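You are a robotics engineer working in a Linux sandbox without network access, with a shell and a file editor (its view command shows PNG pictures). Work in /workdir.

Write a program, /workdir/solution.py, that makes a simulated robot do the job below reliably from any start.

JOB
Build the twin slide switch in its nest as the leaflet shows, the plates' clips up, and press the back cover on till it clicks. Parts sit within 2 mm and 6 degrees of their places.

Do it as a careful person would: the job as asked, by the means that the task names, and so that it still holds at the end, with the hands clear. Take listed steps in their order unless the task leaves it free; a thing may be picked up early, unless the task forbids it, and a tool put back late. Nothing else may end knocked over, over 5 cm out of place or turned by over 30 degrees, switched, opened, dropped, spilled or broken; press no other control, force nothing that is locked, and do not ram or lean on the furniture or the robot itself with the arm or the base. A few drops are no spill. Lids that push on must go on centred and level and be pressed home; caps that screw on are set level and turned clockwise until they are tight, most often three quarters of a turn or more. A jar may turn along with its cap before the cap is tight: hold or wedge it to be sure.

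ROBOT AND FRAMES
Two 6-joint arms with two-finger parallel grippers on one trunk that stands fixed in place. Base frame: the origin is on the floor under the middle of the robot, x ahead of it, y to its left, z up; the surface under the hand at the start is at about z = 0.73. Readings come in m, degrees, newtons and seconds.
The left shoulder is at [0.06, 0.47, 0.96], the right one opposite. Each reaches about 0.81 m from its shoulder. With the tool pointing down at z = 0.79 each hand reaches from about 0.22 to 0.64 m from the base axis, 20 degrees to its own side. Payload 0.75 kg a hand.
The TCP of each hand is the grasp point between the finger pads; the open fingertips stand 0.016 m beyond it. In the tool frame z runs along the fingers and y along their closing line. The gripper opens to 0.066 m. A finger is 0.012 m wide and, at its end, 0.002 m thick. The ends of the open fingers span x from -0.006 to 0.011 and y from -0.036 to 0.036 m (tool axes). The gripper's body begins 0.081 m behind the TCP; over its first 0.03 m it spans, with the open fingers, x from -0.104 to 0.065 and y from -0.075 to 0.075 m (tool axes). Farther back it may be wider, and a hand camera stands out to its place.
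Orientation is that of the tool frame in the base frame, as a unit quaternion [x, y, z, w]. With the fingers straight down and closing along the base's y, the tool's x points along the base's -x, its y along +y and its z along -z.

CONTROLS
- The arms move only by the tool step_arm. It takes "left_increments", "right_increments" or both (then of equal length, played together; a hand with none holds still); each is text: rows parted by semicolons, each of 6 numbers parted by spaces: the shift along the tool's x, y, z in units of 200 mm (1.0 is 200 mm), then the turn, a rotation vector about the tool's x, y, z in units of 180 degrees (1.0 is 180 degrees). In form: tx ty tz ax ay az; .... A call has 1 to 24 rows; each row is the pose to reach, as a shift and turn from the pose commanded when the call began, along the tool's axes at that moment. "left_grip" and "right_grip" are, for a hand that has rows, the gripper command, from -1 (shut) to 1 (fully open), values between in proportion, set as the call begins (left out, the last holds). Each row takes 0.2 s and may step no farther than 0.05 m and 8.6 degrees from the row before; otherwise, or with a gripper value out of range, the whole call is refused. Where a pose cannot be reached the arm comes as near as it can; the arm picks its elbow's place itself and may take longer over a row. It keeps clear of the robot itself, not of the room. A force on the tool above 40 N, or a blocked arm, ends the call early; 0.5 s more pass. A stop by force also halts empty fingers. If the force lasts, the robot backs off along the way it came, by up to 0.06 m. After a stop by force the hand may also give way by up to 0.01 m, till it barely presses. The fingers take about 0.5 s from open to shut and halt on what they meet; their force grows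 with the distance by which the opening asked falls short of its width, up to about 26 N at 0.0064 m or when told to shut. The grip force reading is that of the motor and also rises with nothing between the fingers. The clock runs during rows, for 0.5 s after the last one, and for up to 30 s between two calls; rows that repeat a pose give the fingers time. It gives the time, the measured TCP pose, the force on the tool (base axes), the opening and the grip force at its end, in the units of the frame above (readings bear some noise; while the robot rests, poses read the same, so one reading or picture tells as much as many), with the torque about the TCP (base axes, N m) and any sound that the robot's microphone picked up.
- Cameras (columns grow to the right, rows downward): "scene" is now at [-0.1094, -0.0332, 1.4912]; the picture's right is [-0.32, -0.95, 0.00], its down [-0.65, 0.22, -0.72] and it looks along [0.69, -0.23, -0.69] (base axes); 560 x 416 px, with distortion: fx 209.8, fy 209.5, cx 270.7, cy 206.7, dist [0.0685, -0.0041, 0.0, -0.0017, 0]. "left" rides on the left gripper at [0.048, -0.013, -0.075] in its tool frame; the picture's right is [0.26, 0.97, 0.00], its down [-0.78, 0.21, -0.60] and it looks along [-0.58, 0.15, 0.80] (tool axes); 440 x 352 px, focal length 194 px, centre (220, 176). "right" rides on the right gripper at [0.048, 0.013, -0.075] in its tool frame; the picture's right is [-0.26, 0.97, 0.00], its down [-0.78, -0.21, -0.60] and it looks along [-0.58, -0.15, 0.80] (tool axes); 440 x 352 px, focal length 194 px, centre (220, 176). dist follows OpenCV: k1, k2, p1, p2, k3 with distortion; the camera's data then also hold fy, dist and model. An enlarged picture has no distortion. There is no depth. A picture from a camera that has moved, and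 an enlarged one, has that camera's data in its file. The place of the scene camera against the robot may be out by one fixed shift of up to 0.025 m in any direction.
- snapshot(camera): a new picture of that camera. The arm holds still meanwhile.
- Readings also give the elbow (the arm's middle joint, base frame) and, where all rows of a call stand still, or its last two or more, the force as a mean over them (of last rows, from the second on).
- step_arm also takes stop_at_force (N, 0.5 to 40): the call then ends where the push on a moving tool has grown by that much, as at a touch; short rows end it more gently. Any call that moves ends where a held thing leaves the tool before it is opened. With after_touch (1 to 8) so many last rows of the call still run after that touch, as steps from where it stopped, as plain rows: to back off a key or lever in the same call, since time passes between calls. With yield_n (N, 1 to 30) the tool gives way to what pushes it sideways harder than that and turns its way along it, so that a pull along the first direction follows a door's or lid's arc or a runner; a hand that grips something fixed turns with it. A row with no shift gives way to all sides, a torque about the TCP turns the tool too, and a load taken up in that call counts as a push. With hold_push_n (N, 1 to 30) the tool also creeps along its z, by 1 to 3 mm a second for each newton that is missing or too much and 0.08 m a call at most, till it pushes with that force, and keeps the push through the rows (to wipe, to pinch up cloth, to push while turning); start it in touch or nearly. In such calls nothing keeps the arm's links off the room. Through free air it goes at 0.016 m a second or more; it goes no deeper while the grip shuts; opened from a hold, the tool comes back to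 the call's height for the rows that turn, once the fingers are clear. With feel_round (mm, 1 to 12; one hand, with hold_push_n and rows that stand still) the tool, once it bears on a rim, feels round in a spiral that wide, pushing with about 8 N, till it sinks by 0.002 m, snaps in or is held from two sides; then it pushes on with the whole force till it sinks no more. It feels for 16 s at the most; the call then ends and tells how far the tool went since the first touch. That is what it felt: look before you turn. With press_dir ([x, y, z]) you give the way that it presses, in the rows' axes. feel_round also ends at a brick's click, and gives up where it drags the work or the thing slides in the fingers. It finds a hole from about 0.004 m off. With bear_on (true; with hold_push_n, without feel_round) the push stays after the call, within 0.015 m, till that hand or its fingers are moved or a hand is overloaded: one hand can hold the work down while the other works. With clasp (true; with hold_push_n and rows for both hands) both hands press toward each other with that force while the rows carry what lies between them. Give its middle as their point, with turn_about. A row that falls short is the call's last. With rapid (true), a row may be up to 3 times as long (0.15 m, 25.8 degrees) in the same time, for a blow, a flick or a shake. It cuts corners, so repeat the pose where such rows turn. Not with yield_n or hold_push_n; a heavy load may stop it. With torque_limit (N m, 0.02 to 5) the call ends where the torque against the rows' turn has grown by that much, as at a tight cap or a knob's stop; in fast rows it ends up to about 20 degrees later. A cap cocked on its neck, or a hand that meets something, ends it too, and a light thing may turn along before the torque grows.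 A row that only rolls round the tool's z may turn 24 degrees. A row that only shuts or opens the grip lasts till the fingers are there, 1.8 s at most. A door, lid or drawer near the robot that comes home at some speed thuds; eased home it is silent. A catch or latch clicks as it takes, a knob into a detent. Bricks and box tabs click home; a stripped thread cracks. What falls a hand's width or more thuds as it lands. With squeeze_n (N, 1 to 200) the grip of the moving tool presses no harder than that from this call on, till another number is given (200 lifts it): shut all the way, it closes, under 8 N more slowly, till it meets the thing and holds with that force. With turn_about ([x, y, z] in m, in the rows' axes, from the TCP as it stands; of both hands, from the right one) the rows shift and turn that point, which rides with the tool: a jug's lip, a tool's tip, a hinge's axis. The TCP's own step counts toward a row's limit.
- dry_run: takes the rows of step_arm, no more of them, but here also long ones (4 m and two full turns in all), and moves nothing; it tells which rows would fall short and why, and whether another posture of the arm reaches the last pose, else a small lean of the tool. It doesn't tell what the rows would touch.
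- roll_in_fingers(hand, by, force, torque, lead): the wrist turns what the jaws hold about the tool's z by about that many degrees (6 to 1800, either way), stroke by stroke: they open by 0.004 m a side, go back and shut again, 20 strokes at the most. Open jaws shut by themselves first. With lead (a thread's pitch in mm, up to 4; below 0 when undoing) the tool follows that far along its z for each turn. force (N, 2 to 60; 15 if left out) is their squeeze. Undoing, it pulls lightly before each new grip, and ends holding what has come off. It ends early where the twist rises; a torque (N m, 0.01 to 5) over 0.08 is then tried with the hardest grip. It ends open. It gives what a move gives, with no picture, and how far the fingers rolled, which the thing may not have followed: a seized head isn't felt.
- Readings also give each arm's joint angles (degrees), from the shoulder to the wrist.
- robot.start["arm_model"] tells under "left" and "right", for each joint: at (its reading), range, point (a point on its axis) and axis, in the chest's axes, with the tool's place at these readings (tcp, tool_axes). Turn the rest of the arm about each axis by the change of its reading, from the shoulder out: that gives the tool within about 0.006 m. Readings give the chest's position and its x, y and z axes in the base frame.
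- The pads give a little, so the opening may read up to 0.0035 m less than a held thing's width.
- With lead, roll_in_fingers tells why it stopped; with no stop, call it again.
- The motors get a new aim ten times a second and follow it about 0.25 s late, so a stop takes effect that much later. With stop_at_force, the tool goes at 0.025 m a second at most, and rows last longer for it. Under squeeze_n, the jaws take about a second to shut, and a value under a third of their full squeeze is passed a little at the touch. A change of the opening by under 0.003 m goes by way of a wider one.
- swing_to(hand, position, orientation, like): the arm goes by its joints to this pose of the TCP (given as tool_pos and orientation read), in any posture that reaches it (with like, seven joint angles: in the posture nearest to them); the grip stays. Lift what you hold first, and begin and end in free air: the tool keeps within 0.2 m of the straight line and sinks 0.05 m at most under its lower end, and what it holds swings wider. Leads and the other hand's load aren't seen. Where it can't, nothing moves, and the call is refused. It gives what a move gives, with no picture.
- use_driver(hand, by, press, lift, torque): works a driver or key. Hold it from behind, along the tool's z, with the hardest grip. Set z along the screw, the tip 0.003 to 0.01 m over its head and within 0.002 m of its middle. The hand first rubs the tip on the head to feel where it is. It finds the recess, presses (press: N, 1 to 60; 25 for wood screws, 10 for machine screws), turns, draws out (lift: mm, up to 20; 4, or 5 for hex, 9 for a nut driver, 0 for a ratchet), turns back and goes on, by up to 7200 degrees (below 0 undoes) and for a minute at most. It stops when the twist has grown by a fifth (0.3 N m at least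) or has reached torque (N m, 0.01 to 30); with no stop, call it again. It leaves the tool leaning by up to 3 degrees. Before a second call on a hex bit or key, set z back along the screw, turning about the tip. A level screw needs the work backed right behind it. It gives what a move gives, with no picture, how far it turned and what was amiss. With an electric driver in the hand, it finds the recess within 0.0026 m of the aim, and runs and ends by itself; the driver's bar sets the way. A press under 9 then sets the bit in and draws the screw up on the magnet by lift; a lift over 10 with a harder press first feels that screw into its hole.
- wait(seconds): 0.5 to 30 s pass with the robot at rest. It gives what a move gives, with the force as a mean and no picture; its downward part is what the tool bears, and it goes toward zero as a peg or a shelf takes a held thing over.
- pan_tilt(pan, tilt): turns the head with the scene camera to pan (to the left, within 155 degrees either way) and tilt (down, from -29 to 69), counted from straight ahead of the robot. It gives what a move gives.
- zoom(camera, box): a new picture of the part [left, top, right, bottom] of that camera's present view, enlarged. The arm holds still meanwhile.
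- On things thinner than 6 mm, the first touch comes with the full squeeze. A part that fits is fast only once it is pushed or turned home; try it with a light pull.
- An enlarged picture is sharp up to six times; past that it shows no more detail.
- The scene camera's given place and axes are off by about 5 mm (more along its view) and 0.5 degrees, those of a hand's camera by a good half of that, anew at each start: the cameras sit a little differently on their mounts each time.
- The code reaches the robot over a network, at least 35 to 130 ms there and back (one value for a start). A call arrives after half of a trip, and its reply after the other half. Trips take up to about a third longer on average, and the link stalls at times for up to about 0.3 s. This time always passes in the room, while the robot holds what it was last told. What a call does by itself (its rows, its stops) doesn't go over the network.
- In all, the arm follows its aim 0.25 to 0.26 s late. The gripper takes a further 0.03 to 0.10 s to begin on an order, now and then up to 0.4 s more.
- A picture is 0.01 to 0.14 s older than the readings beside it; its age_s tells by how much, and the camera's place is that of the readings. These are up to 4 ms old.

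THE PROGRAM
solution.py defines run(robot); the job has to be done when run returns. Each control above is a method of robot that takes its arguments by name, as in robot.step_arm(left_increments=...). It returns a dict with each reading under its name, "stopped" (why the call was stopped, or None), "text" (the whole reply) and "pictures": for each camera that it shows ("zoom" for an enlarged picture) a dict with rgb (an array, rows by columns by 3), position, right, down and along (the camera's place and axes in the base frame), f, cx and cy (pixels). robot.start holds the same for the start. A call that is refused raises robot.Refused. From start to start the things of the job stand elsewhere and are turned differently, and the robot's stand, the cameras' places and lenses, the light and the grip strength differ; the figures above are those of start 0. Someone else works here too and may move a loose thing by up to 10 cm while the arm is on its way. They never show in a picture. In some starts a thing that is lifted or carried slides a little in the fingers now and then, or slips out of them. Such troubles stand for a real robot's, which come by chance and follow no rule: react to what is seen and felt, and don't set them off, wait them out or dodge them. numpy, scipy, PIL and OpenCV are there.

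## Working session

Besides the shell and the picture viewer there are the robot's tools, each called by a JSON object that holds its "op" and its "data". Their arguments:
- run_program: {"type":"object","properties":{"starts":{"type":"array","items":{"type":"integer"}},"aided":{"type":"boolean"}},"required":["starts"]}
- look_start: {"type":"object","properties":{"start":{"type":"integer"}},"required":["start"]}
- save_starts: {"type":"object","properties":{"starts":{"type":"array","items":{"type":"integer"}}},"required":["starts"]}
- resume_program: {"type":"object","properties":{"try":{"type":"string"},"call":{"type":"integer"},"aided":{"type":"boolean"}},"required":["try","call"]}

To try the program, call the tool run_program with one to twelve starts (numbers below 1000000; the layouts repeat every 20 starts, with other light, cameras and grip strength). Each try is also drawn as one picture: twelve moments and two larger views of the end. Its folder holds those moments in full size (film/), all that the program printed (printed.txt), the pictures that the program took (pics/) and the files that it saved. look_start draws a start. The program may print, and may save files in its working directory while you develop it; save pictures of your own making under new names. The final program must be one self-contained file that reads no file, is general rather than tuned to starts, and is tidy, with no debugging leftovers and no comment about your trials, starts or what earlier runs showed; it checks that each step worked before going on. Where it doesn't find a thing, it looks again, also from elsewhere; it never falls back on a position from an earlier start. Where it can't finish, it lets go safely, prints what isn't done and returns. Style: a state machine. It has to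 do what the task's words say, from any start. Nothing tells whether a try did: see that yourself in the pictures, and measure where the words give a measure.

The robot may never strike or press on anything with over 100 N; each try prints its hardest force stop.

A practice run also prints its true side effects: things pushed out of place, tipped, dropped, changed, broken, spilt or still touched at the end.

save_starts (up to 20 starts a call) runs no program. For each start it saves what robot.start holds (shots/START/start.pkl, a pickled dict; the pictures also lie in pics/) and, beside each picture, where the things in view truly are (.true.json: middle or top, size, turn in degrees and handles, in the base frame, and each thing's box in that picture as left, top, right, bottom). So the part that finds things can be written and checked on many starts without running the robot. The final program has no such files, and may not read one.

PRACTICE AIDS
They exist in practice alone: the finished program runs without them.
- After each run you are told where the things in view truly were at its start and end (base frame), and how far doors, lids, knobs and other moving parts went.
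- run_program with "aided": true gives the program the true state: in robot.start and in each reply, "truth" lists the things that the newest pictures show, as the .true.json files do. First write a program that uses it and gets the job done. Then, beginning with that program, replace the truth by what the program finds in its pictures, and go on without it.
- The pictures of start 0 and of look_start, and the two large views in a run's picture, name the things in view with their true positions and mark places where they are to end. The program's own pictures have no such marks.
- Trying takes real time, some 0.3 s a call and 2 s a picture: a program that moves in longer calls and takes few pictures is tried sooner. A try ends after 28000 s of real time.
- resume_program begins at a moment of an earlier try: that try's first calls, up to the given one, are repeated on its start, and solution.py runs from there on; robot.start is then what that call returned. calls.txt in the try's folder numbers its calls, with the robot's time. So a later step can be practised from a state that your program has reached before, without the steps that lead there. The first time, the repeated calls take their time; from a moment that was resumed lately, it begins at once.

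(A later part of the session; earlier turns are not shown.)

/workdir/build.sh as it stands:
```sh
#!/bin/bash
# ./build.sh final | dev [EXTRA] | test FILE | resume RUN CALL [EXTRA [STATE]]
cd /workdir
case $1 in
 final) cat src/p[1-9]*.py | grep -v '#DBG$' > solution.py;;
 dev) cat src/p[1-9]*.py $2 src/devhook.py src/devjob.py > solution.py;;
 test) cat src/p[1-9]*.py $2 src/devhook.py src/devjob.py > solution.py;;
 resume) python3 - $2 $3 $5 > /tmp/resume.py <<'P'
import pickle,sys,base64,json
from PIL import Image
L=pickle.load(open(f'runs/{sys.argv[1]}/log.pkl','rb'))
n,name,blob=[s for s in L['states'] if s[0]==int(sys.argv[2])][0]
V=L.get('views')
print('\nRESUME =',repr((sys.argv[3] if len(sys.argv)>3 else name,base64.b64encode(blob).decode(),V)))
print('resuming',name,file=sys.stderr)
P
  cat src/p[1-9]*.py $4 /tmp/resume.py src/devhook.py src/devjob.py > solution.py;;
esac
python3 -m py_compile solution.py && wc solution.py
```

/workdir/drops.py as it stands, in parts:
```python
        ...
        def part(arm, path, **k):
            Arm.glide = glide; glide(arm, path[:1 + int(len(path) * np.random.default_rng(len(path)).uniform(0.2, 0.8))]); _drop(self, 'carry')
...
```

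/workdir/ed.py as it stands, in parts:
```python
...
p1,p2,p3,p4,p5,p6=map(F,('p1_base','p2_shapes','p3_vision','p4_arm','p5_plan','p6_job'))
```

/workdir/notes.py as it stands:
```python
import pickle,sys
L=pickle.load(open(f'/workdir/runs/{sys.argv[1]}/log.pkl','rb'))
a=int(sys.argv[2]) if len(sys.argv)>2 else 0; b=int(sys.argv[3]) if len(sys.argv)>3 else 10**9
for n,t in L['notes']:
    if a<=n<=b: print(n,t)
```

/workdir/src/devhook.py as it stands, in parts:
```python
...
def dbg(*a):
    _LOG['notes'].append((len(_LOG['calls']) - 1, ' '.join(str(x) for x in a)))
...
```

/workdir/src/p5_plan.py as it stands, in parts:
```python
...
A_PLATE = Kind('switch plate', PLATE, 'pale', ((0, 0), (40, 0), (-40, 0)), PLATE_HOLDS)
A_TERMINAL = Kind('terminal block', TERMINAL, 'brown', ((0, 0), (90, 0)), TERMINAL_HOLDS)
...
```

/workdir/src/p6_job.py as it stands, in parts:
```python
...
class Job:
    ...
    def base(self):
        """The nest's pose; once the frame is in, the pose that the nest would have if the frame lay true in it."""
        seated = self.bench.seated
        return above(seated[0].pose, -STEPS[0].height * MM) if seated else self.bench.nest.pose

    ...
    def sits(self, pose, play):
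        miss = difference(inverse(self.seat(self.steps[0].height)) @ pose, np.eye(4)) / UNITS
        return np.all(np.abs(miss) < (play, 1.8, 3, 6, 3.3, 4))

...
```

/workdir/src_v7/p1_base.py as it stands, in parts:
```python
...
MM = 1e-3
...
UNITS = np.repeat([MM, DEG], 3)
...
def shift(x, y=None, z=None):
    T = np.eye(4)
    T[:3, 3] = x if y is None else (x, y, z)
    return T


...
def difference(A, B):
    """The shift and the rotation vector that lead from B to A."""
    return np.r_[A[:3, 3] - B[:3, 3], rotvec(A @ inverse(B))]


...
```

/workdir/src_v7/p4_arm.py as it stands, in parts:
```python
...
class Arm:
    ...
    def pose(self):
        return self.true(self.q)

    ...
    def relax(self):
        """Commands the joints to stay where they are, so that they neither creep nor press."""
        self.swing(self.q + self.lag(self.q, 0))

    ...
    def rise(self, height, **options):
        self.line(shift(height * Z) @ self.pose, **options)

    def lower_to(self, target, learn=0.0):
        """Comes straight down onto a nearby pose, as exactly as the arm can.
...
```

```bash
cd /workdir && cp -r src src_v8 && python3 - <<'E'
from ed import *
p5("""# enters and is let go; how much higher than that it need not be lowered further, and is still sure to be in;
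# how far it may lie off its seat along the channels; how far a fault must move its edges to be believed.
# The nest's y points away from the robot, and a plate's x toward its clip.
Step = namedtuple('Step', 'kind across height entry release stop margin play notice')""",
"""# enters and is let go; how much higher than that it need not be lowered further, and is still sure to be in;
# how far it may lie off its seat along the channels; how far a fault must move its edges to be believed; and how
# often it may be rubbed round on a rim. The nest's y points away from the robot, and a plate's x toward its clip.
Step = namedtuple('Step', 'kind across height entry release stop margin play notice rubs', defaults=(5,))""")
p5("Step(A_TERMINAL, across, 33, 36.4, 33, 1.3, 1.8, 2, 0.65)","Step(A_TERMINAL, across, 33, 36.4, 33, 1.3, 1.8, 2, 0.65, 2)")
p6("""        for radius in (1.4, 2, 2.5, 3, 3.4):
            level = self.standing
            if not step.margin - 0.5 < level""","""        for radius in (1.4, 2, 2.5, 3, 3.4)[:step.rubs]:
            level = self.standing
            if not self.margin - 0.5 < level""")
p6("""        if self.standing > step.margin:
            arm.rise(""","""        if self.standing > self.margin:
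            arm.rise(""")
p6("return self.align if self.standing > step.margin else self.centre","return self.align if self.standing > self.margin else self.centre")
p6('''    @property
    def clicked(self):''','''    @property
    def margin(self):
        """How high the part may seem to stand and still count as in. A part that stops at the same height
        from one try to the next is less and less likely to be on a rim."""
        return self.steps[0].margin + 0.4 * max(self.tries - 1, 0)

    @property
    def clicked(self):''')
E
cat ed.py; python3 notes.py 034_start43413 | grep -n -E "missed|HIGH|SEATED|gap .* of|low look|lips" | sed -n 1,60p | cut -c1-170
```

```text
class F:
    def __init__(s,n): s.p='/workdir/src/'+n+'.py'; s.s=open(s.p).read()
    def __call__(s,a,b,n=1):
        assert s.s.count(a)==n,(a,s.s.count(a)); s.s=s.s.replace(a,b); open(s.p,'w').write(s.s)
    def between(s,a,b,new):
        assert s.s.count(a)==1,(a,s.s.count(a)); i=s.s.index(a); j=s.s.index(b,i); s.s=s.s[:i]+new+s.s[j:]; open(s.p,'w').write(s.s)
p1,p2,p3,p4,p5,p6=map(F,('p1_base','p2_shapes','p3_vision','p4_arm','p5_plan','p6_job'))
68:43   low look q 0.71 [ 0.57 -0.21  0.53 -0.22  0.19  0.14]
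70:47   gap 53.0 of 54.0
99:69   SEATED frame q 0.59 [ 0.17  0.59 -0.05  0.   -0.06 -0.12]
107:75   low look q 0.83 [-0.16  0.57 -0.28  0.02  0.01 -0.03]
109:79   gap 41.2 of 42.0
129:101   low look q 0.87 [-0.26  0.44  0.14 -0.08  0.08 -0.09]
131:105   gap 15.299999999999999 of 16.8
165:129   SEATED red slider q 0.78 [-0.01 -0.42  0.05  0.01  0.01 -0.58]
173:136   low look q 0.78 [-0.38  0.46 -0.95  3.57  0.32 -0.84]
175:140   gap 41.2 of 42.0
194:162   low look q 0.81 [-0.32  0.67  0.05 -0.03  0.07  0.13]
196:166   gap 15.4 of 16.8
230:190   SEATED green slider q 0.76 [-1.51 -0.37 -0.01  0.01  0.    0.84]
241:199   low look q 0.88 [ 0.2  -0.78  0.62 -0.04  0.01  0.13]
243:203   gap 15.6 of 16.9
262:225   low look q 0.86 [ 0.57 -0.02  0.62  0.    0.03  0.14]
264:229   gap 15.2 of 16.9
301:252   SEATED switch plate q 0.72 [ 0.84 -0.3  -0.02 -0.01 -0.02 -1.14]
302:252     lips [1.31 0.06]
313:258   low look q 0.78 [ 0.13 -0.5  -0.01 -0.03  0.04  0.05]
315:262   gap 21.4 of 16.9
316:262 TROUBLE the fingers missed the switch plate
328:273   low look q 0.82 [-0.82  0.18  0.26 -0.1  -0.02 -0.51]
330:277   gap 21.7 of 16.9
331:277 TROUBLE the fingers missed the switch plate
343:288   low look q 0.84 [ 0.03  0.02 -0.39  0.01  0.05  0.72]
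345:292   gap 21.3 of 16.9
346:292 TROUBLE the fingers missed the switch plate
358:303   low look q 0.80 [-0.32  0.64  0.27 -0.06 -0.01 -0.05]
360:307   gap 15.299999999999999 of 16.9
405:334   SEATED switch plate q 0.75 [ 0.7  -0.14  0.05  0.   -0.02 -0.12]
406:334     lips [1.04 0.89]
417:343   low look q 0.88 [ 0.27 -0.39 -0.06 -0.02 -0.04  0.17]
419:347   gap 35.9 of 37.2
438:369   low look q 0.82 [ 0.27  0.09  0.17  0.07  0.04 -0.04]
440:373   gap 15.299999999999999 of 16.9
484:399   SEATED switch plate q 0.86 [ 0.63  0.15  0.    0.   -0.    0.05]
485:399     lips [0.46 0.41]
493:405   low look q 0.67 [ 0.02 -0.54 -0.21  0.03  0.14 -0.21]
495:409   gap 15.299999999999999 of 16.8
526:429   SEATED terminal block q 0.72 [ 0.41 -0.21  0.03  0.01 -0.   -0.32]
534:435   low look q 0.77 [ 0.21 -0.03  0.14  0.06  0.    0.06]
536:439   gap 15.299999999999999 of 16.8
567:459   SEATED terminal block q 0.71 [-0.13  0.03  0.04 -0.01 -0.02  0.5 ]
575:468   low look q 0.89 [ 0.76 -0.1   0.48  0.32 -0.11 -0.09]
577:472   gap 57.5 of 58.6
596:494   low look q 0.80 [-0.2   0.5   0.68 -0.22 -0.04 -0.23]
598:498   gap 57.599999999999994 of 58.6
633:522   SEATED back cover q 0.79 [ 0.77  0.18  0.09  0.23 -0.    0.16]
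```

```bash
cd /workdir && python3 notes.py 034_start43413 252 310 | cut -c1-200 | grep -v -E "bias|learn|near "; cat tt.py; python3 tt.py 034_start43413 256 308 plate
```

```text
252   fixture nest q 0.79 seen 0.57 far 0.78 [ 0.   -0.01 -0.02] spread [1.03 1.02 1.02 0.39 0.41 0.44]
252   frame q 0.55 [ 0.37 -0.39 15.8  -0.    0.   -0.16]
252   SEATED switch plate q 0.72 [ 0.84 -0.3  -0.02 -0.01 -0.02 -1.14]
252     lips [1.31 0.06]
252 CHOOSE t=450
252   part switch plate pick cost 2.6 left lean 15 (on part 15) width 17 open 29 q [ -37.   57.   54.  -17.   60. -123.]
252 APPROACH t=450
255   fixture nest q 0.91 seen 0.78 far 0.93 [-0.08 -0.08 -0.1 ] spread [1.04 1.03 1.03 0.39 0.4  0.44]
255   located q 0.77 [518.4  58.2 762.4] yaw -90 tilt 0 options 0.64/0.82 -0.07/0.00 -0.27/0.00 -0.20/0.00 -0.27/0.00 0.07/0.18 -0.02/0.25 0.05/0.25 0.33/0.60 0.66/0.79 0.46/0.63 0.77/0.77 0.51/0.58 0
255   pick cost 2.7 left lean 10 (on part 10) width 17 open 29 q [ -39.   59.   48.  -11.   66. -127.]
255 GRIP t=455
258   low look q 0.78 [ 0.13 -0.5  -0.01 -0.03  0.04  0.05]
260   lower_to miss [ 0.57 -0.01  1.12 -0.34 -0.09 -0.17] q [ -38.   59.   48.  -12.   66. -127.] travel [-0.25  2.61 -1.2   0.77 -0.75 -0.6 ]
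262   gap 21.4 of 16.9
262 TROUBLE the fingers missed the switch plate
262 RECOVER t=470
266 CHOOSE t=475
266   part switch plate pick cost 8.4 left lean 5 (on part 5) width 17 open 29 q [-40.  65.  36.  -7.  75.  49.]
266 APPROACH t=475
270   fixture nest q 0.84 seen 0.64 far 0.84 [ 0.01 -0.03 -0.04] spread [1.12 1.12 1.05 0.39 0.4  0.45]
270   located q 0.60 [519.9  57.9 762.3] yaw -87 tilt 0 options 0.56/0.63 -0.09/0.00 -0.27/0.00 -0.20/0.00 -0.27/0.00 0.16/0.28 -0.01/0.26 0.11/0.31 0.08/0.35 0.45/0.61 0.46/0.53 0.60/0.60 0.44/0.51 0
270   pick cost 9.0 left lean 5 (on part 5) width 17 open 29 q [-40.  65.  36.  -7.  75.  46.]
270 GRIP t=485
273   low look q 0.82 [-0.82  0.18  0.26 -0.1  -0.02 -0.51]
275   lower_to miss [ 0.35 -0.33  0.97  0.12 -0.15 -0.25] q [-40.  65.  36.  -6.  75.  47.] travel [-0.25  2.69 -1.4   0.77 -0.68 -0.6 ]
277   gap 21.7 of 16.9
277 TROUBLE the fingers missed the switch plate
277 RECOVER t=500
281 CHOOSE t=506
281   part switch plate pick cost 8.5 left lean 30 (on part 30) width 17 open 29 q [ -33.   52.   68.  -37.   46. -107.]
281 APPROACH t=506
285   fixture nest q 0.84 seen 0.65 far 0.88 [-0.12 -0.03 -0.07] spread [1.19 1.11 1.03 0.37 0.42 0.46]
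285   located q 0.74 [519.3  59.1 762.3] yaw -90 tilt 0 options 0.67/0.74 -0.08/0.00 -0.27/0.00 -0.20/0.00 -0.27/0.00 0.10/0.20 -0.01/0.26 0.06/0.26 0.32/0.59 0.59/0.73 0.34/0.55 0.74/0.74 0.45/0.52 0
285   pick cost 9.5 left lean 30 (on part 30) width 17 open 29 q [ -33.   52.   67.  -37.   48. -105.]
285 GRIP t=515
288   low look q 0.84 [ 0.03  0.02 -0.39  0.01  0.05  0.72]
290   lower_to miss [-0.47  0.41  0.41  0.17 -0.27 -0.08] q [ -33.   52.   68.  -36.   47. -106.] travel [-0.25  2.61 -1.2   0.73 -0.78 -0.6 ]
292   gap 21.3 of 16.9
292 TROUBLE the fingers missed the switch plate
292 RECOVER t=529
296 CHOOSE t=534
296   part switch plate pick cost 17.6 left lean 5 (on part 5) width 17 open 29 q [-40.  65.  36.  -7.  75.  48.]
296 APPROACH t=534
300   fixture nest q 0.85 seen 0.65 far 0.85 [0.03 0.03 0.06] spread [1.08 1.11 1.02 0.37 0.4  0.44]
300   located q 0.60 [519.4  59.2 762.4] yaw -88 tilt 0 options 0.53/0.62 -0.08/0.00 -0.27/0.00 -0.20/0.00 -0.27/0.00 0.19/0.30 0.01/0.28 0.15/0.35 0.10/0.37 0.45/0.60 0.46/0.53 0.60/0.60 0.46/0.53 0.
300   pick cost 17.6 left lean 5 (on part 5) width 17 open 29 q [-40.  65.  36.  -7.  75.  47.]
300 GRIP t=543
303   low look q 0.80 [-0.32  0.64  0.27 -0.06 -0.01 -0.05]
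305   lower_to miss [ 1.15 -1.06  1.48 -0.13 -0.46 -0.14] q [-40.  64.  37.  -6.  74.  47.] travel [-0.25  2.59 -1.2   0.76 -0.84 -0.6 ]
307   gap 15.299999999999999 of 16.9
307 LIFT t=558
310   in hand q 0.74 moved [ 0.07  0.3  -0.44 -0.02 -0.82 -0.45] gap 15.3
310 CARRY t=562
import pickle,numpy as np,sys
L=pickle.load(open(f'/workdir/runs/{sys.argv[1]}/log.pkl','rb')); a,b=int(sys.argv[2]),int(sys.argv[3]); name=sys.argv[4]; s=sys.argv[5] if len(sys.argv)>5 else 'left'
for n,c in enumerate(L['calls'][a:b+1],a):
    r=c[2]; t=[x for x in r.get('truth',[]) if name in x['name']]
    print(n,c[0],r.get(s+'_tool_pos',''),r.get(s+'_contact_force',''),r.get(s+'_finger_gap',''),r.get('time_s',''),[(x['centre'],x['yaw'],x['tilt']) for x in t])
256 step_arm [0.5073, 0.0669, 0.8045] [-9.9, 8.4, -0.6] 0.0288 464.8 [([0.485, -0.059, 0.738], -92.0, 0), ([0.507, 0.065, 0.762], -91.0, 5)]
257 wait [0.5079, 0.0663, 0.8042] [8.4, -6.7, 0.8] 0.0288 465.9 [([0.485, -0.059, 0.738], -92.0, 0), ([0.507, 0.065, 0.762], -91.0, 5)]
258 zoom     [([0.485, -0.059, 0.738], -92.0, 0), ([0.507, 0.065, 0.762], -91.0, 5)]
259 swing_to [0.5066, 0.0684, 0.8026] [22.5, -17.6, -4.3] 0.0288 467.5 [([0.485, -0.059, 0.738], -92.0, 0), ([0.507, 0.065, 0.762], -91.0, 5)]
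260 swing_to [0.5076, 0.0676, 0.7813] [-18.6, 15.3, 2.7] 0.0288 468.3 [([0.485, -0.059, 0.738], -92.0, 0), ([0.507, 0.065, 0.762], -91.0, 5)]
261 swing_to [0.5081, 0.0666, 0.7811] [16.5, -13.2, -2.2] 0.0288 469.1 [([0.485, -0.059, 0.738], -92.0, 0), ([0.507, 0.065, 0.762], -91.0, 5)]
262 step_arm [0.5084, 0.0664, 0.7807] [16.9, -13.3, -0.3] 0.0214 470.2 [([0.485, -0.059, 0.738], -92.0, 0), ([0.508, 0.066, 0.762], -90.0, 5)]
263 swing_to [0.5084, 0.0664, 0.7807] [5.1, -4.8, -0.3] 0.0214 471.1 [([0.485, -0.059, 0.738], -92.0, 0), ([0.508, 0.066, 0.762], -90.0, 5)]
264 swing_to [0.5084, 0.0664, 0.7807] [5.0, -4.0, 0.0] 0.0214 471.8 [([0.485, -0.059, 0.738], -92.0, 0), ([0.508, 0.066, 0.762], -90.0, 5)]
265 step_arm [0.5084, 0.0665, 0.7808] [9.9, -7.2, -0.9] 0.0285 472.8 [([0.485, -0.059, 0.738], -92.0, 0), ([0.508, 0.066, 0.762], -90.0, 5)]
266 step_arm [0.51, 0.0659, 0.8297] [-14.9, 11.7, -1.9] 0.0285 475.4 [([0.485, -0.059, 0.738], -92.0, 0), ([0.508, 0.066, 0.762], -90.0, 5)]
267 step_arm [0.499, 0.0677, 0.834] [-17.9, 16.6, -0.7] 0.066 481.4 [([0.485, -0.059, 0.738], -92.0, 0), ([0.508, 0.066, 0.762], -90.0, 5)]
268 step_arm [0.5081, 0.0589, 0.8446] [-21.4, 18.0, -2.4] 0.066 483.9 [([0.485, -0.059, 0.738], -92.0, 0), ([0.508, 0.066, 0.762], -90.0, 5)]
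269 wait [0.5086, 0.0585, 0.845] [-20.1, 17.3, -1.6] 0.066 485.0 [([0.485, -0.059, 0.738], -92.0, 0), ([0.508, 0.066, 0.762], -90.0, 5)]
270 zoom     [([0.485, -0.059, 0.738], -92.0, 0), ([0.508, 0.066, 0.762], -90.0, 5)]
271 step_arm [0.5102, 0.0582, 0.8107] [-20.7, 18.6, 0.8] 0.0287 495.2 [([0.485, -0.059, 0.738], -92.0, 0), ([0.508, 0.066, 0.762], -90.0, 5)]
272 wait [0.5103, 0.0578, 0.8117] [-17.2, 14.0, 0.4] 0.0287 496.3 [([0.485, -0.059, 0.738], -92.0, 0), ([0.508, 0.066, 0.762], -90.0, 5)]
273 zoom     [([0.485, -0.059, 0.738], -92.0, 0), ([0.508, 0.066, 0.762], -90.0, 5)]
274 swing_to [0.5067, 0.0618, 0.8025] [25.7, -21.0, -3.9] 0.0287 497.9 [([0.485, -0.059, 0.738], -92.0, 0), ([0.508, 0.066, 0.762], -90.0, 5)]
275 swing_to [0.5079, 0.0603, 0.7811] [-19.0, 16.8, 3.9] 0.0287 498.7 [([0.485, -0.059, 0.738], -92.0, 0), ([0.508, 0.066, 0.762], -90.0, 5)]
276 swing_to [0.5096, 0.0593, 0.7834] [1.0, -1.4, -1.6] 0.0287 499.5 [([0.485, -0.059, 0.738], -92.0, 0), ([0.508, 0.066, 0.762], -90.0, 5)]
277 step_arm [0.5079, 0.0587, 0.7832] [-8.0, 6.5, -0.7] 0.0217 500.4 [([0.485, -0.059, 0.738], -92.0, 0), ([0.509, 0.066, 0.762], -90.0, 5)]
278 swing_to [0.508, 0.0588, 0.7855] [-17.6, 15.9, -0.5] 0.0217 501.2 [([0.485, -0.059, 0.738], -92.0, 0), ([0.509, 0.066, 0.765], -90.0, 5)]
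279 swing_to [0.508, 0.0587, 0.7858] [-16.6, 14.7, -1.4] 0.0217 502.0 [([0.485, -0.059, 0.738], -92.0, 0), ([0.509, 0.066, 0.765], -90.0, 5)]
280 step_arm [0.5084, 0.0583, 0.7839] [-4.2, 2.1, -2.1] 0.0284 502.9 [([0.485, -0.059, 0.738], -92.0, 0), ([0.508, 0.067, 0.762], -90.0, 5)]
281 step_arm [0.5086, 0.0571, 0.8346] [-19.8, 18.0, -2.8] 0.0284 505.5 [([0.485, -0.059, 0.738], -92.0, 0), ([0.508, 0.067, 0.762], -90.0, 5)]
282 step_arm [0.5025, 0.0707, 0.8508] [14.1, -9.4, 0.0] 0.0662 511.5 [([0.485, -0.059, 0.738], -92.0, 0), ([0.508, 0.067, 0.762], -90.0, 5)]
283 step_arm [0.5112, 0.0708, 0.8361] [-1.9, -0.6, -2.0] 0.0662 513.6 [([0.485, -0.059, 0.738], -92.0, 0), ([0.508, 0.067, 0.762], -90.0, 5)]
284 wait [0.5113, 0.0708, 0.8364] [0.1, -1.0, -0.8] 0.0662 514.7 [([0.485, -0.059, 0.738], -92.0, 0), ([0.508, 0.067, 0.762], -90.0, 5)]
285 zoom     [([0.485, -0.059, 0.738], -92.0, 0), ([0.508, 0.067, 0.762], -90.0, 5)]
286 step_arm [0.5117, 0.0724, 0.8017] [-3.3, 2.3, -2.0] 0.0291 523.7 [([0.485, -0.059, 0.738], -92.0, 0), ([0.508, 0.067, 0.762], -90.0, 5)]
287 wait [0.5118, 0.0723, 0.8019] [-4.0, 2.0, -1.8] 0.0291 524.8 [([0.485, -0.059, 0.738], -92.0, 0), ([0.508, 0.067, 0.762], -90.0, 5)]
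288 zoom     [([0.485, -0.059, 0.738], -92.0, 0), ([0.508, 0.067, 0.762], -90.0, 5)]
289 swing_to [0.51, 0.0727, 0.8019] [18.1, -12.2, -5.3] 0.0291 526.3 [([0.485, -0.059, 0.738], -92.0, 0), ([0.508, 0.067, 0.762], -90.0, 5)]
290 swing_to [0.5109, 0.0727, 0.7806] [-15.3, 10.0, 4.5] 0.0291 527.1 [([0.485, -0.059, 0.738], -92.0, 0), ([0.508, 0.067, 0.762], -90.0, 5)]
291 swing_to [0.5111, 0.073, 0.7805] [-9.5, 5.7, -1.3] 0.0291 527.9 [([0.485, -0.059, 0.738], -92.0, 0), ([0.508, 0.067, 0.762], -90.0, 5)]
292 step_arm [0.5116, 0.0723, 0.781] [10.6, -6.7, 0.1] 0.0213 528.8 [([0.485, -0.059, 0.738], -92.0, 0), ([0.507, 0.067, 0.763], -90.0, 5)]
293 swing_to [0.5116, 0.0723, 0.7811] [2.9, -0.8, -1.1] 0.0213 529.7 [([0.485, -0.059, 0.738], -92.0, 0), ([0.507, 0.067, 0.763], -90.0, 5)]
294 swing_to [0.5116, 0.0723, 0.7811] [2.1, -1.3, -0.2] 0.0213 530.4 [([0.485, -0.059, 0.738], -92.0, 0), ([0.507, 0.067, 0.763], -90.0, 5)]
295 step_arm [0.5123, 0.0723, 0.7826] [-5.0, 3.7, -0.8] 0.0284 531.4 [([0.485, -0.059, 0.738], -92.0, 0), ([0.508, 0.067, 0.762], -91.0, 5)]
296 step_arm [0.5114, 0.0712, 0.8281] [3.2, -2.5, -2.6] 0.0284 533.9 [([0.485, -0.059, 0.738], -92.0, 0), ([0.508, 0.067, 0.762], -91.0, 5)]
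297 step_arm [0.4994, 0.0644, 0.8703] [-22.2, 18.7, -2.6] 0.0662 539.9 [([0.485, -0.059, 0.738], -92.0, 0), ([0.508, 0.067, 0.762], -91.0, 5)]
298 step_arm [0.5078, 0.0598, 0.8392] [-19.1, 15.1, -2.0] 0.0662 541.8 [([0.485, -0.059, 0.738], -92.0, 0), ([0.508, 0.067, 0.762], -91.0, 5)]
299 wait [0.508, 0.0597, 0.8395] [-16.6, 13.8, -2.4] 0.0662 542.9 [([0.485, -0.059, 0.738], -92.0, 0), ([0.508, 0.067, 0.762], -91.0, 5)]
300 zoom     [([0.485, -0.059, 0.738], -92.0, 0), ([0.508, 0.067, 0.762], -91.0, 5)]
301 step_arm [0.5089, 0.06, 0.8028] [-15.7, 12.9, -3.1] 0.0291 552.3 [([0.485, -0.059, 0.738], -92.0, 0), ([0.508, 0.067, 0.762], -91.0, 5)]
302 wait [0.5092, 0.0598, 0.8039] [-15.4, 13.2, -1.9] 0.0291 553.3 [([0.485, -0.059, 0.738], -92.0, 0), ([0.508, 0.067, 0.762], -91.0, 5)]
303 zoom     [([0.485, -0.059, 0.738], -92.0, 0), ([0.508, 0.067, 0.762], -91.0, 5)]
304 swing_to [0.507, 0.063, 0.8027] [25.1, -21.9, -2.2] 0.0291 554.9 [([0.485, -0.059, 0.738], -92.0, 0), ([0.508, 0.067, 0.762], -91.0, 5)]
305 swing_to [0.5086, 0.0611, 0.7817] [-21.7, 19.5, 1.9] 0.0291 555.7 [([0.485, -0.059, 0.738], -92.0, 0), ([0.508, 0.067, 0.762], -91.0, 5)]
306 swing_to [0.5083, 0.061, 0.7811] [-14.5, 12.5, -1.4] 0.0291 556.5 [([0.485, -0.059, 0.738], -92.0, 0), ([0.508, 0.067, 0.762], -91.0, 5)]
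307 step_arm [0.5085, 0.061, 0.7812] [3.9, -4.3, -0.8] 0.0153 557.6 [([0.485, -0.059, 0.738], -92.0, 0), ([0.509, 0.067, 0.763], -90.0, 5)]
308 step_arm [0.508, 0.0612, 0.8386] [-9.9, 8.0, -3.4] 0.0153 560.5 [([0.485, -0.059, 0.738], -92.0, 0), ([0.509, 0.066, 0.82], -89.0, 5)]
```

```bash
cd /workdir && python3 - <<'E'
from ed import *
p6("""        part.pose = found.pose
        arm.lower_to(part.pose @ planned)
        arm.relax()
        if arm.pose[2, 3] > (part.pose @ planned)[2, 3] + 3.5 * MM:
            dbg('  HIGH', difference(arm.pose, part.pose @ planned) / UNITS)  #DBG
""","""        part.pose = found.pose
        # In a channel, the fingers keep clear of the frame's ribs by staying nearer to its middle.
        target = shift(self.base[:3, 0] * -0.5 * self.along(part.pose) * self.in_channel) @ part.pose @ planned
        arm.lower_to(target)
        arm.relax()
        if arm.pose[2, 3] > target[2, 3] + 3.5 * MM:
            dbg('  HIGH', difference(arm.pose, target) / UNITS)  #DBG
""")
p6("        if part.kind is self.steps[0].kind is A_PLATE and self.sits(part.pose, 5):\n","        if self.in_channel:\n")
p6('''    def along(self, pose):''','''    @property
    def in_channel(self):
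        """Whether the part is a plate that lies in its channel and only has to be moved along it."""
        return self.part.kind is self.steps[0].kind is A_PLATE and self.sits(self.part.pose, 5)

    def along(self, pose):''')
E
./build.sh dev
```

```text
  1843  12562 100334 solution.py
```

{"op": "run_program", "data": {"starts": [50101,51202,52303,53405,54506,55607,56710,57812,58914,59017,60118,61219], "aided": true}}

```text
start 50101: the program ran to its end; ended at 1100 s after 627 calls; force stops 0; side effects: none; picture: runs/035_start50101/film.png
truly, at the start (base frame, m): slide switch frame middle [0.346, 0.13, 0.74], turned 150.0 degrees; green slider middle [0.552, 0.124, 0.742], turned 116.0 degrees; red slider middle [0.563, 0.062, 0.742], turned 144.0 degrees; staked switch plate middle [0.471, -0.005, 0.746], turned -90.0 degrees; terminal block middle [0.407, -0.139, 0.739], turned 132.0 degrees; staked switch plate middle [0.509, -0.01, 0.743], turned -91.0 degrees; terminal block middle [0.401, 0.051, 0.739], turned -10.0 degrees; back cover middle [0.527, -0.147, 0.742], turned -122.0 degrees; leaflet middle [0.711, 0.147, 0.863], turned -96.0 degrees; nest insert middle [0.465, -0.295, 0.737], turned -94.0 degrees
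truly, at the end (base frame, m): slide switch frame middle [0.491, 0.119, 0.756], turned 90.0 degrees; green slider middle [0.473, 0.119, 0.748], turned -90.0 degrees; staked switch plate middle [0.508, 0.119, 0.76], turned -90.0 degrees; terminal block middle [0.473, 0.12, 0.772], turned 90.0 degrees; staked switch plate middle [0.473, 0.119, 0.76], turned -90.0 degrees; terminal block middle [0.508, 0.119, 0.772], turned -90.0 degrees; back cover middle [0.491, 0.119, 0.763], turned -90.0 degrees; die spring middle [0.46, -0.595, 0.752], turned -90.0 degrees; die spring middle [0.46, -0.66, 0.752], turned -90.0 degrees
the red slider does not sit right yet
the red slider does not sit right yet
the fingers missed the red slider
the green slider does not sit right yet
The switch is built and its cover has clicked home.

start 51202: the program ran to its end; ended at 788 s after 424 calls; force stops 0; side effects: none; picture: runs/035_start51202/film.png
truly, at the start (base frame, m): slide switch frame middle [0.31, -0.069, 0.74], turned 56.0 degrees; green slider middle [0.596, 0.107, 0.742], turned -168.0 degrees; red slider middle [0.436, 0.152, 0.742], turned -10.0 degrees; staked switch plate middle [0.483, -0.118, 0.742], turned -101.0 degrees; terminal block middle [0.414, 0.083, 0.739], turned 94.0 degrees; staked switch plate middle [0.518, -0.118, 0.746], turned -92.0 degrees; terminal block middle [0.594, -0.1, 0.739], turned -172.0 degrees; back cover middle [0.546, -0.371, 0.742], turned 16.0 degrees
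truly, at the end (base frame, m): slide switch frame middle [0.49, 0.02, 0.756], turned 90.0 degrees; green slider middle [0.472, 0.02, 0.748], turned 90.0 degrees; red slider middle [0.508, 0.02, 0.748], turned -89.0 degrees; staked switch plate middle [0.472, 0.02, 0.76], turned -90.0 degrees; terminal block middle [0.508, 0.02, 0.772], turned 90.0 degrees; terminal block middle [0.473, 0.02, 0.772], turned -90.0 degrees; back cover middle [0.49, 0.02, 0.763], turned 90.0 degrees; die spring middle [0.46, -0.695, 0.752], turned -90.0 degrees; nest insert middle [0.465, -0.395, 0.737], turned -94.0 degrees; die spring middle [0.46, -0.76, 0.752], turned -90.0 degrees
The switch is built and its cover has clicked home.

start 52303: the program ran to its end; ended at 630 s after 361 calls; force stops 0; side effects: none; picture: runs/035_start52303/film.png
truly, at the start (base frame, m): slide switch frame middle [0.59, 0.296, 0.74], turned -119.0 degrees; green slider middle [0.505, 0.08, 0.742], turned -33.0 degrees; red slider middle [0.588, 0.145, 0.742], turned 111.0 degrees; staked switch plate middle [0.47, -0.148, 0.746], turned -83.0 degrees; terminal block middle [0.504, -0.312, 0.739], turned -156.0 degrees; staked switch plate middle [0.519, -0.162, 0.746], turned -88.0 degrees; terminal block middle [0.402, -0.091, 0.739], turned -66.0 degrees; back cover middle [0.304, -0.165, 0.742], turned 137.0 degrees; nest insert middle [0.465, -0.445, 0.737], turned -94.0 degrees
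truly, at the end (base frame, m): slide switch frame middle [0.491, -0.03, 0.756], turned 90.0 degrees; green slider middle [0.472, -0.029, 0.748], turned -90.0 degrees; red slider middle [0.508, -0.029, 0.748], turned 90.0 degrees; staked switch plate middle [0.473, -0.029, 0.76], turned -90.0 degrees; terminal block middle [0.472, -0.029, 0.772], turned 90.0 degrees; staked switch plate middle [0.508, -0.029, 0.76], turned -90.0 degrees; terminal block middle [0.509, -0.029, 0.772], turned -90.0 degrees; back cover middle [0.491, -0.03, 0.763], turned 90.0 degrees; nest insert middle [0.465, -0.445, 0.737], turned -94.0 degrees; die spring middle [0.46, -0.745, 0.752], turned -90.0 degrees; die spring middle [0.46, -0.81, 0.752], turned -90.0 degrees
The switch is built and its cover has clicked home.

start 53405: the program ran to its end; ended at 847 s after 455 calls; force stops 0; side effects: none; picture: runs/035_start53405/film.png
truly, at the start (base frame, m): slide switch frame middle [0.257, 0.137, 0.74], turned -173.0 degrees; green slider middle [0.458, 0.322, 0.742], turned 149.0 degrees; red slider middle [0.557, -0.015, 0.742], turned -12.0 degrees; staked switch plate middle [0.472, -0.111, 0.746], turned -86.0 degrees; terminal block middle [0.351, 0.013, 0.739], turned -102.0 degrees; staked switch plate middle [0.519, -0.105, 0.746], turned -90.0 degrees; terminal block middle [0.326, -0.114, 0.739], turned -81.0 degrees; back cover middle [0.542, -0.221, 0.742], turned 134.0 degrees; nest insert middle [0.465, -0.395, 0.737], turned -94.0 degrees; guide pillar middle [0.65, -0.34, 0.78], turned -90.0 degrees; guide pillar middle [0.65, -0.38, 0.78], turned -90.0 degrees; staking punch middle [0.65, -0.42, 0.758], turned -90.0 degrees
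truly, at the end (base frame, m): slide switch frame middle [0.491, 0.019, 0.756], turned 90.0 degrees; green slider middle [0.473, 0.02, 0.748], turned -90.0 degrees; terminal block middle [0.508, 0.019, 0.772], turned -90.0 degrees; terminal block middle [0.472, 0.019, 0.772], turned -90.0 degrees; back cover middle [0.491, 0.019, 0.763], turned -90.0 degrees; die spring middle [0.46, -0.695, 0.752], turned -90.0 degrees; nest insert middle [0.465, -0.395, 0.737], turned -94.0 degrees; die spring middle [0.46, -0.76, 0.752], turned -90.0 degrees
the switch plate does not sit right yet
The switch is built and its cover has clicked home.

start 54506: the program ran to its end; ended at 1018 s after 539 calls; force stops 0; side effects: none; picture: runs/035_start54506/film.png
truly, at the start (base frame, m): slide switch frame middle [0.379, -0.151, 0.74], turned 7.0 degrees; green slider middle [0.486, 0.077, 0.745], turned -30.0 degrees; red slider middle [0.554, 0.188, 0.742], turned 102.0 degrees; staked switch plate middle [0.481, -0.049, 0.743], turned -83.0 degrees; terminal block middle [0.365, -0.244, 0.739], turned -30.0 degrees; staked switch plate middle [0.518, -0.046, 0.746], turned -92.0 degrees; terminal block middle [0.363, 0.069, 0.739], turned 139.0 degrees; back cover middle [0.502, -0.206, 0.742], turned -103.0 degrees; nest insert middle [0.465, -0.345, 0.737], turned -94.0 degrees; guide pillar middle [0.65, -0.29, 0.78], turned -90.0 degrees; guide pillar middle [0.65, -0.33, 0.78], turned -90.0 degrees; staking punch middle [0.65, -0.37, 0.758], turned -90.0 degrees; staking punch middle [0.65, -0.41, 0.758], turned -90.0 degrees
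truly, at the end (base frame, m): slide switch frame middle [0.49, 0.069, 0.756], turned 90.0 degrees; green slider middle [0.472, 0.07, 0.748], turned -90.0 degrees; red slider middle [0.508, 0.069, 0.748], turned 90.0 degrees; terminal block middle [0.472, 0.07, 0.772], turned -89.0 degrees; terminal block middle [0.508, 0.069, 0.772], turned -90.0 degrees; back cover middle [0.49, 0.069, 0.763], turned -90.0 degrees; die spring middle [0.46, -0.645, 0.752], turned -90.0 degrees; die spring middle [0.46, -0.71, 0.752], turned -90.0 degrees; nest insert middle [0.465, -0.345, 0.737], turned -94.0 degrees; punch plate middle [0.56, -0.685, 0.743], turned -87.0 degrees
the switch plate does not sit right yet
The switch is built and its cover has clicked home.

start 55607: the program ran to its end; ended at 836 s after 438 calls; force stops 0; side effects: none; picture: runs/035_start55607/film.png
truly, at the start (base frame, m): slide switch frame middle [0.484, 0.238, 0.74], turned -74.0 degrees; green slider middle [0.55, 0.421, 0.742], turned -25.0 degrees; red slider middle [0.395, 0.088, 0.742], turned 46.0 degrees; staked switch plate middle [0.481, 0.002, 0.743], turned -88.0 degrees; terminal block middle [0.584, -0.123, 0.739], turned 17.0 degrees; staked switch plate middle [0.519, -0.005, 0.746], turned -90.0 degrees; terminal block middle [0.481, -0.233, 0.739], turned 180.0 degrees; back cover middle [0.294, 0.056, 0.742], turned -139.0 degrees; nest insert middle [0.465, -0.295, 0.737], turned -94.0 degrees; guide pillar middle [0.65, -0.24, 0.78], turned -90.0 degrees; guide pillar middle [0.65, -0.28, 0.78], turned -90.0 degrees
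truly, at the end (base frame, m): slide switch frame middle [0.491, 0.119, 0.756], turned 90.0 degrees; red slider middle [0.509, 0.12, 0.748], turned -90.0 degrees; terminal block middle [0.473, 0.12, 0.772], turned 90.0 degrees; terminal block middle [0.508, 0.12, 0.772], turned -90.0 degrees; back cover middle [0.491, 0.119, 0.763], turned 90.0 degrees; die spring middle [0.46, -0.595, 0.752], turned -90.0 degrees; die spring middle [0.46, -0.66, 0.752], turned -90.0 degrees; punch plate middle [0.56, -0.635, 0.743], turned -87.0 degrees; nest insert middle [0.465, -0.295, 0.737], turned -94.0 degrees
The switch is built and its cover has clicked home.

start 56710: the program ran to its end; ended at 738 s after 430 calls; force stops 0; side effects: none; picture: runs/035_start56710/film.png
truly, at the start (base frame, m): slide switch frame middle [0.356, 0.07, 0.74], turned 65.0 degrees; green slider middle [0.395, 0.251, 0.742], turned -99.0 degrees; red slider middle [0.465, 0.116, 0.742], turned -77.0 degrees; staked switch plate middle [0.471, -0.105, 0.746], turned -90.0 degrees; terminal block middle [0.619, -0.131, 0.739], turned 12.0 degrees; staked switch plate middle [0.519, -0.105, 0.746], turned -90.0 degrees; terminal block middle [0.341, -0.098, 0.739], turned -150.0 degrees; back cover middle [0.56, -0.28, 0.742], turned -71.0 degrees; nest insert middle [0.465, -0.395, 0.737], turned -94.0 degrees; guide pillar middle [0.65, -0.34, 0.78], turned -90.0 degrees
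truly, at the end (base frame, m): slide switch frame middle [0.49, 0.019, 0.756], turned 90.0 degrees; green slider middle [0.472, 0.019, 0.748], turned -90.0 degrees; red slider middle [0.508, 0.019, 0.748], turned -90.0 degrees; terminal block middle [0.508, 0.02, 0.772], turned 90.0 degrees; terminal block middle [0.473, 0.02, 0.772], turned 90.0 degrees; back cover middle [0.49, 0.019, 0.763], turned 90.0 degrees; die spring middle [0.46, -0.695, 0.752], turned -90.0 degrees; nest insert middle [0.465, -0.395, 0.737], turned -94.0 degrees; die spring middle [0.46, -0.76, 0.752], turned -90.0 degrees
The switch is built and its cover has clicked home.

start 57812: the program ran to its end; ended at 705 s after 412 calls; force stops 0; side effects: none; picture: runs/035_start57812/film.png
truly, at the start (base frame, m): slide switch frame middle [0.378, 0.022, 0.74], turned 101.0 degrees; green slider middle [0.477, 0.228, 0.742], turned -149.0 degrees; red slider middle [0.464, -0.145, 0.742], turned 58.0 degrees; staked switch plate middle [0.471, -0.205, 0.746], turned -90.0 degrees; terminal block middle [0.474, -0.349, 0.739], turned 18.0 degrees; staked switch plate middle [0.503, -0.201, 0.738], turned -89.0 degrees; terminal block middle [0.405, -0.293, 0.739], turned 35.0 degrees; back cover middle [0.294, -0.35, 0.742], turned -66.0 degrees; nest insert middle [0.465, -0.495, 0.737], turned -94.0 degrees; guide pillar middle [0.65, -0.44, 0.78], turned -90.0 degrees; guide pillar middle [0.65, -0.48, 0.78], turned -90.0 degrees
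truly, at the end (base frame, m): slide switch frame middle [0.491, -0.08, 0.756], turned 90.0 degrees; green slider middle [0.472, -0.08, 0.748], turned 90.0 degrees; terminal block middle [0.473, -0.08, 0.772], turned -90.0 degrees; terminal block middle [0.508, -0.079, 0.772], turned -90.0 degrees; back cover middle [0.491, -0.08, 0.763], turned -90.0 degrees; nest insert middle [0.465, -0.495, 0.737], turned -94.0 degrees; die spring middle [0.46, -0.795, 0.752], turned -90.0 degrees
The switch is built and its cover has clicked home.

start 58914: the program ran to its end; ended at 747 s after 430 calls; force stops 0; side effects: none; picture: runs/035_start58914/film.png
truly, at the start (base frame, m): slide switch frame middle [0.571, 0.126, 0.74], turned 164.0 degrees; green slider middle [0.548, 0.382, 0.742], turned 85.0 degrees; red slider middle [0.354, 0.179, 0.742], turned 119.0 degrees; staked switch plate middle [0.471, -0.105, 0.746], turned -90.0 degrees; terminal block middle [0.585, -0.23, 0.739], turned 151.0 degrees; staked switch plate middle [0.519, -0.105, 0.746], turned -90.0 degrees; terminal block middle [0.402, 0.054, 0.739], turned -35.0 degrees; back cover middle [0.351, -0.231, 0.742], turned -23.0 degrees; nest insert middle [0.465, -0.395, 0.737], turned -94.0 degrees; guide pillar middle [0.65, -0.34, 0.78], turned -90.0 degrees; leaflet middle [0.766, -0.077, 0.863], turned -95.0 degrees
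truly, at the end (base frame, m): slide switch frame middle [0.49, 0.019, 0.756], turned -90.0 degrees; red slider middle [0.509, 0.019, 0.748], turned -90.0 degrees; staked switch plate middle [0.473, 0.02, 0.76], turned -90.0 degrees; terminal block middle [0.473, 0.019, 0.772], turned -90.0 degrees; staked switch plate middle [0.508, 0.02, 0.76], turned -90.0 degrees; terminal block middle [0.508, 0.019, 0.772], turned -90.0 degrees; back cover middle [0.49, 0.019, 0.763], turned -90.0 degrees; die spring middle [0.46, -0.695, 0.752], turned -90.0 degrees; die spring middle [0.46, -0.76, 0.752], turned -90.0 degrees; nest insert middle [0.465, -0.395, 0.737], turned -94.0 degrees
The switch is built and its cover has clicked home.

start 59017: the program ran to its end; ended at 806 s after 435 calls; force stops 0; side effects: none; picture: runs/035_start59017/film.png
truly, at the start (base frame, m): slide switch frame middle [0.394, 0.32, 0.74], turned -167.0 degrees; green slider middle [0.583, 0.335, 0.742], turned 167.0 degrees; red slider middle [0.408, 0.057, 0.742], turned -94.0 degrees; staked switch plate middle [0.487, -0.119, 0.738], turned -92.0 degrees; terminal block middle [0.601, 0.103, 0.739], turned 147.0 degrees; staked switch plate middle [0.519, -0.105, 0.746], turned -90.0 degrees; terminal block middle [0.517, -0.209, 0.739], turned 144.0 degrees; back cover middle [0.408, -0.283, 0.742], turned -157.0 degrees; nest insert middle [0.465, -0.395, 0.737], turned -94.0 degrees
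truly, at the end (base frame, m): slide switch frame middle [0.491, 0.019, 0.756], turned 90.0 degrees; green slider middle [0.472, 0.019, 0.748], turned -90.0 degrees; red slider middle [0.509, 0.02, 0.748], turned -90.0 degrees; staked switch plate middle [0.472, 0.019, 0.76], turned -90.0 degrees; terminal block middle [0.472, 0.02, 0.772], turned 90.0 degrees; terminal block middle [0.508, 0.02, 0.772], turned -90.0 degrees; back cover middle [0.491, 0.019, 0.763], turned -90.0 degrees; die spring middle [0.46, -0.695, 0.752], turned -90.0 degrees; nest insert middle [0.465, -0.395, 0.737], turned -94.0 degrees; die spring middle [0.46, -0.76, 0.752], turned -90.0 degrees
The switch is built and its cover has clicked home.

start 60118: the program ran to its end; ended at 689 s after 294 calls; force stops 0; side effects: none; picture: runs/035_start60118/film.png
truly, at the start (base frame, m): slide switch frame middle [0.333, 0.112, 0.74], turned -149.0 degrees; green slider middle [0.51, 0.151, 0.738], turned -176.0 degrees; red slider middle [0.417, 0.084, 0.742], turned -136.0 degrees; staked switch plate middle [0.472, -0.055, 0.746], turned -85.0 degrees; terminal block middle [0.411, -0.001, 0.739], turned -121.0 degrees; staked switch plate middle [0.519, -0.055, 0.746], turned -90.0 degrees; terminal block middle [0.416, -0.131, 0.739], turned -93.0 degrees; back cover middle [0.562, -0.219, 0.742], turned -170.0 degrees; leaflet middle [0.693, 0.18, 0.863], turned -93.0 degrees
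truly, at the end (base frame, m): slide switch frame middle [0.489, 0.07, 0.756], turned 90.0 degrees; green slider middle [0.31, 0.0, 0.737], turned 0.0 degrees; red slider middle [0.507, 0.069, 0.749], turned -90.0 degrees; staked switch plate middle [0.472, -0.055, 0.746], turned -85.0 degrees; terminal block middle [0.411, -0.001, 0.739], turned -121.0 degrees; staked switch plate middle [0.519, -0.055, 0.746], turned -90.0 degrees; terminal block middle [0.416, -0.131, 0.739], turned -93.0 degrees; back cover middle [0.562, -0.219, 0.742], turned -170.0 degrees; die spring middle [0.46, -0.645, 0.752], turned -90.0 degrees; die spring middle [0.46, -0.71, 0.752], turned -90.0 degrees; nest insert middle [0.465, -0.345, 0.737], turned -94.0 degrees
the green slider is nowhere to be seen
the green slider is nowhere to be seen
the green slider is nowhere to be seen
Not done: seating the green slider, seating the switch plate, seating the switch plate, seating the terminal block, seating the terminal block, seating the back cover, pressing the cover home

start 61219: the program ran to its end; ended at 645 s after 262 calls; force stops 0; side effects: none; picture: runs/035_start61219/film.png
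truly, at the start (base frame, m): slide switch frame middle [0.413, 0.018, 0.74], turned -120.0 degrees; green slider middle [0.376, 0.172, 0.742], turned 109.0 degrees; red slider middle [0.501, 0.059, 0.742], turned -158.0 degrees; staked switch plate middle [0.487, -0.211, 0.738], turned -92.0 degrees; terminal block middle [0.401, -0.219, 0.739], turned 86.0 degrees; staked switch plate middle [0.52, -0.22, 0.746], turned -91.0 degrees; terminal block middle [0.582, -0.129, 0.739], turned -63.0 degrees; back cover middle [0.512, -0.376, 0.742], turned 87.0 degrees; nest insert middle [0.465, -0.495, 0.737], turned -94.0 degrees
truly, at the end (base frame, m): slide switch frame middle [0.489, -0.085, 0.759], turned 92.0 degrees; green slider middle [0.376, 0.172, 0.742], turned 109.0 degrees; red slider middle [0.501, 0.059, 0.742], turned -158.0 degrees; staked switch plate middle [0.487, -0.211, 0.738], turned -92.0 degrees; terminal block middle [0.401, -0.219, 0.739], turned 86.0 degrees; staked switch plate middle [0.52, -0.22, 0.746], turned -91.0 degrees; terminal block middle [0.582, -0.129, 0.739], turned -63.0 degrees; back cover middle [0.512, -0.376, 0.742], turned 87.0 degrees; nest insert middle [0.465, -0.495, 0.737], turned -94.0 degrees; die spring middle [0.46, -0.795, 0.752], turned -90.0 degrees
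the fingers missed the frame
the frame does not sit right yet
the frame is nowhere to be seen
the frame is nowhere to be seen
the frame is nowhere to be seen
Not done: seating the frame, seating the red slider, seating the green slider, seating the switch plate, seating the switch plate, seating the terminal block, seating the terminal block, seating the back cover, pressing the cover home
```

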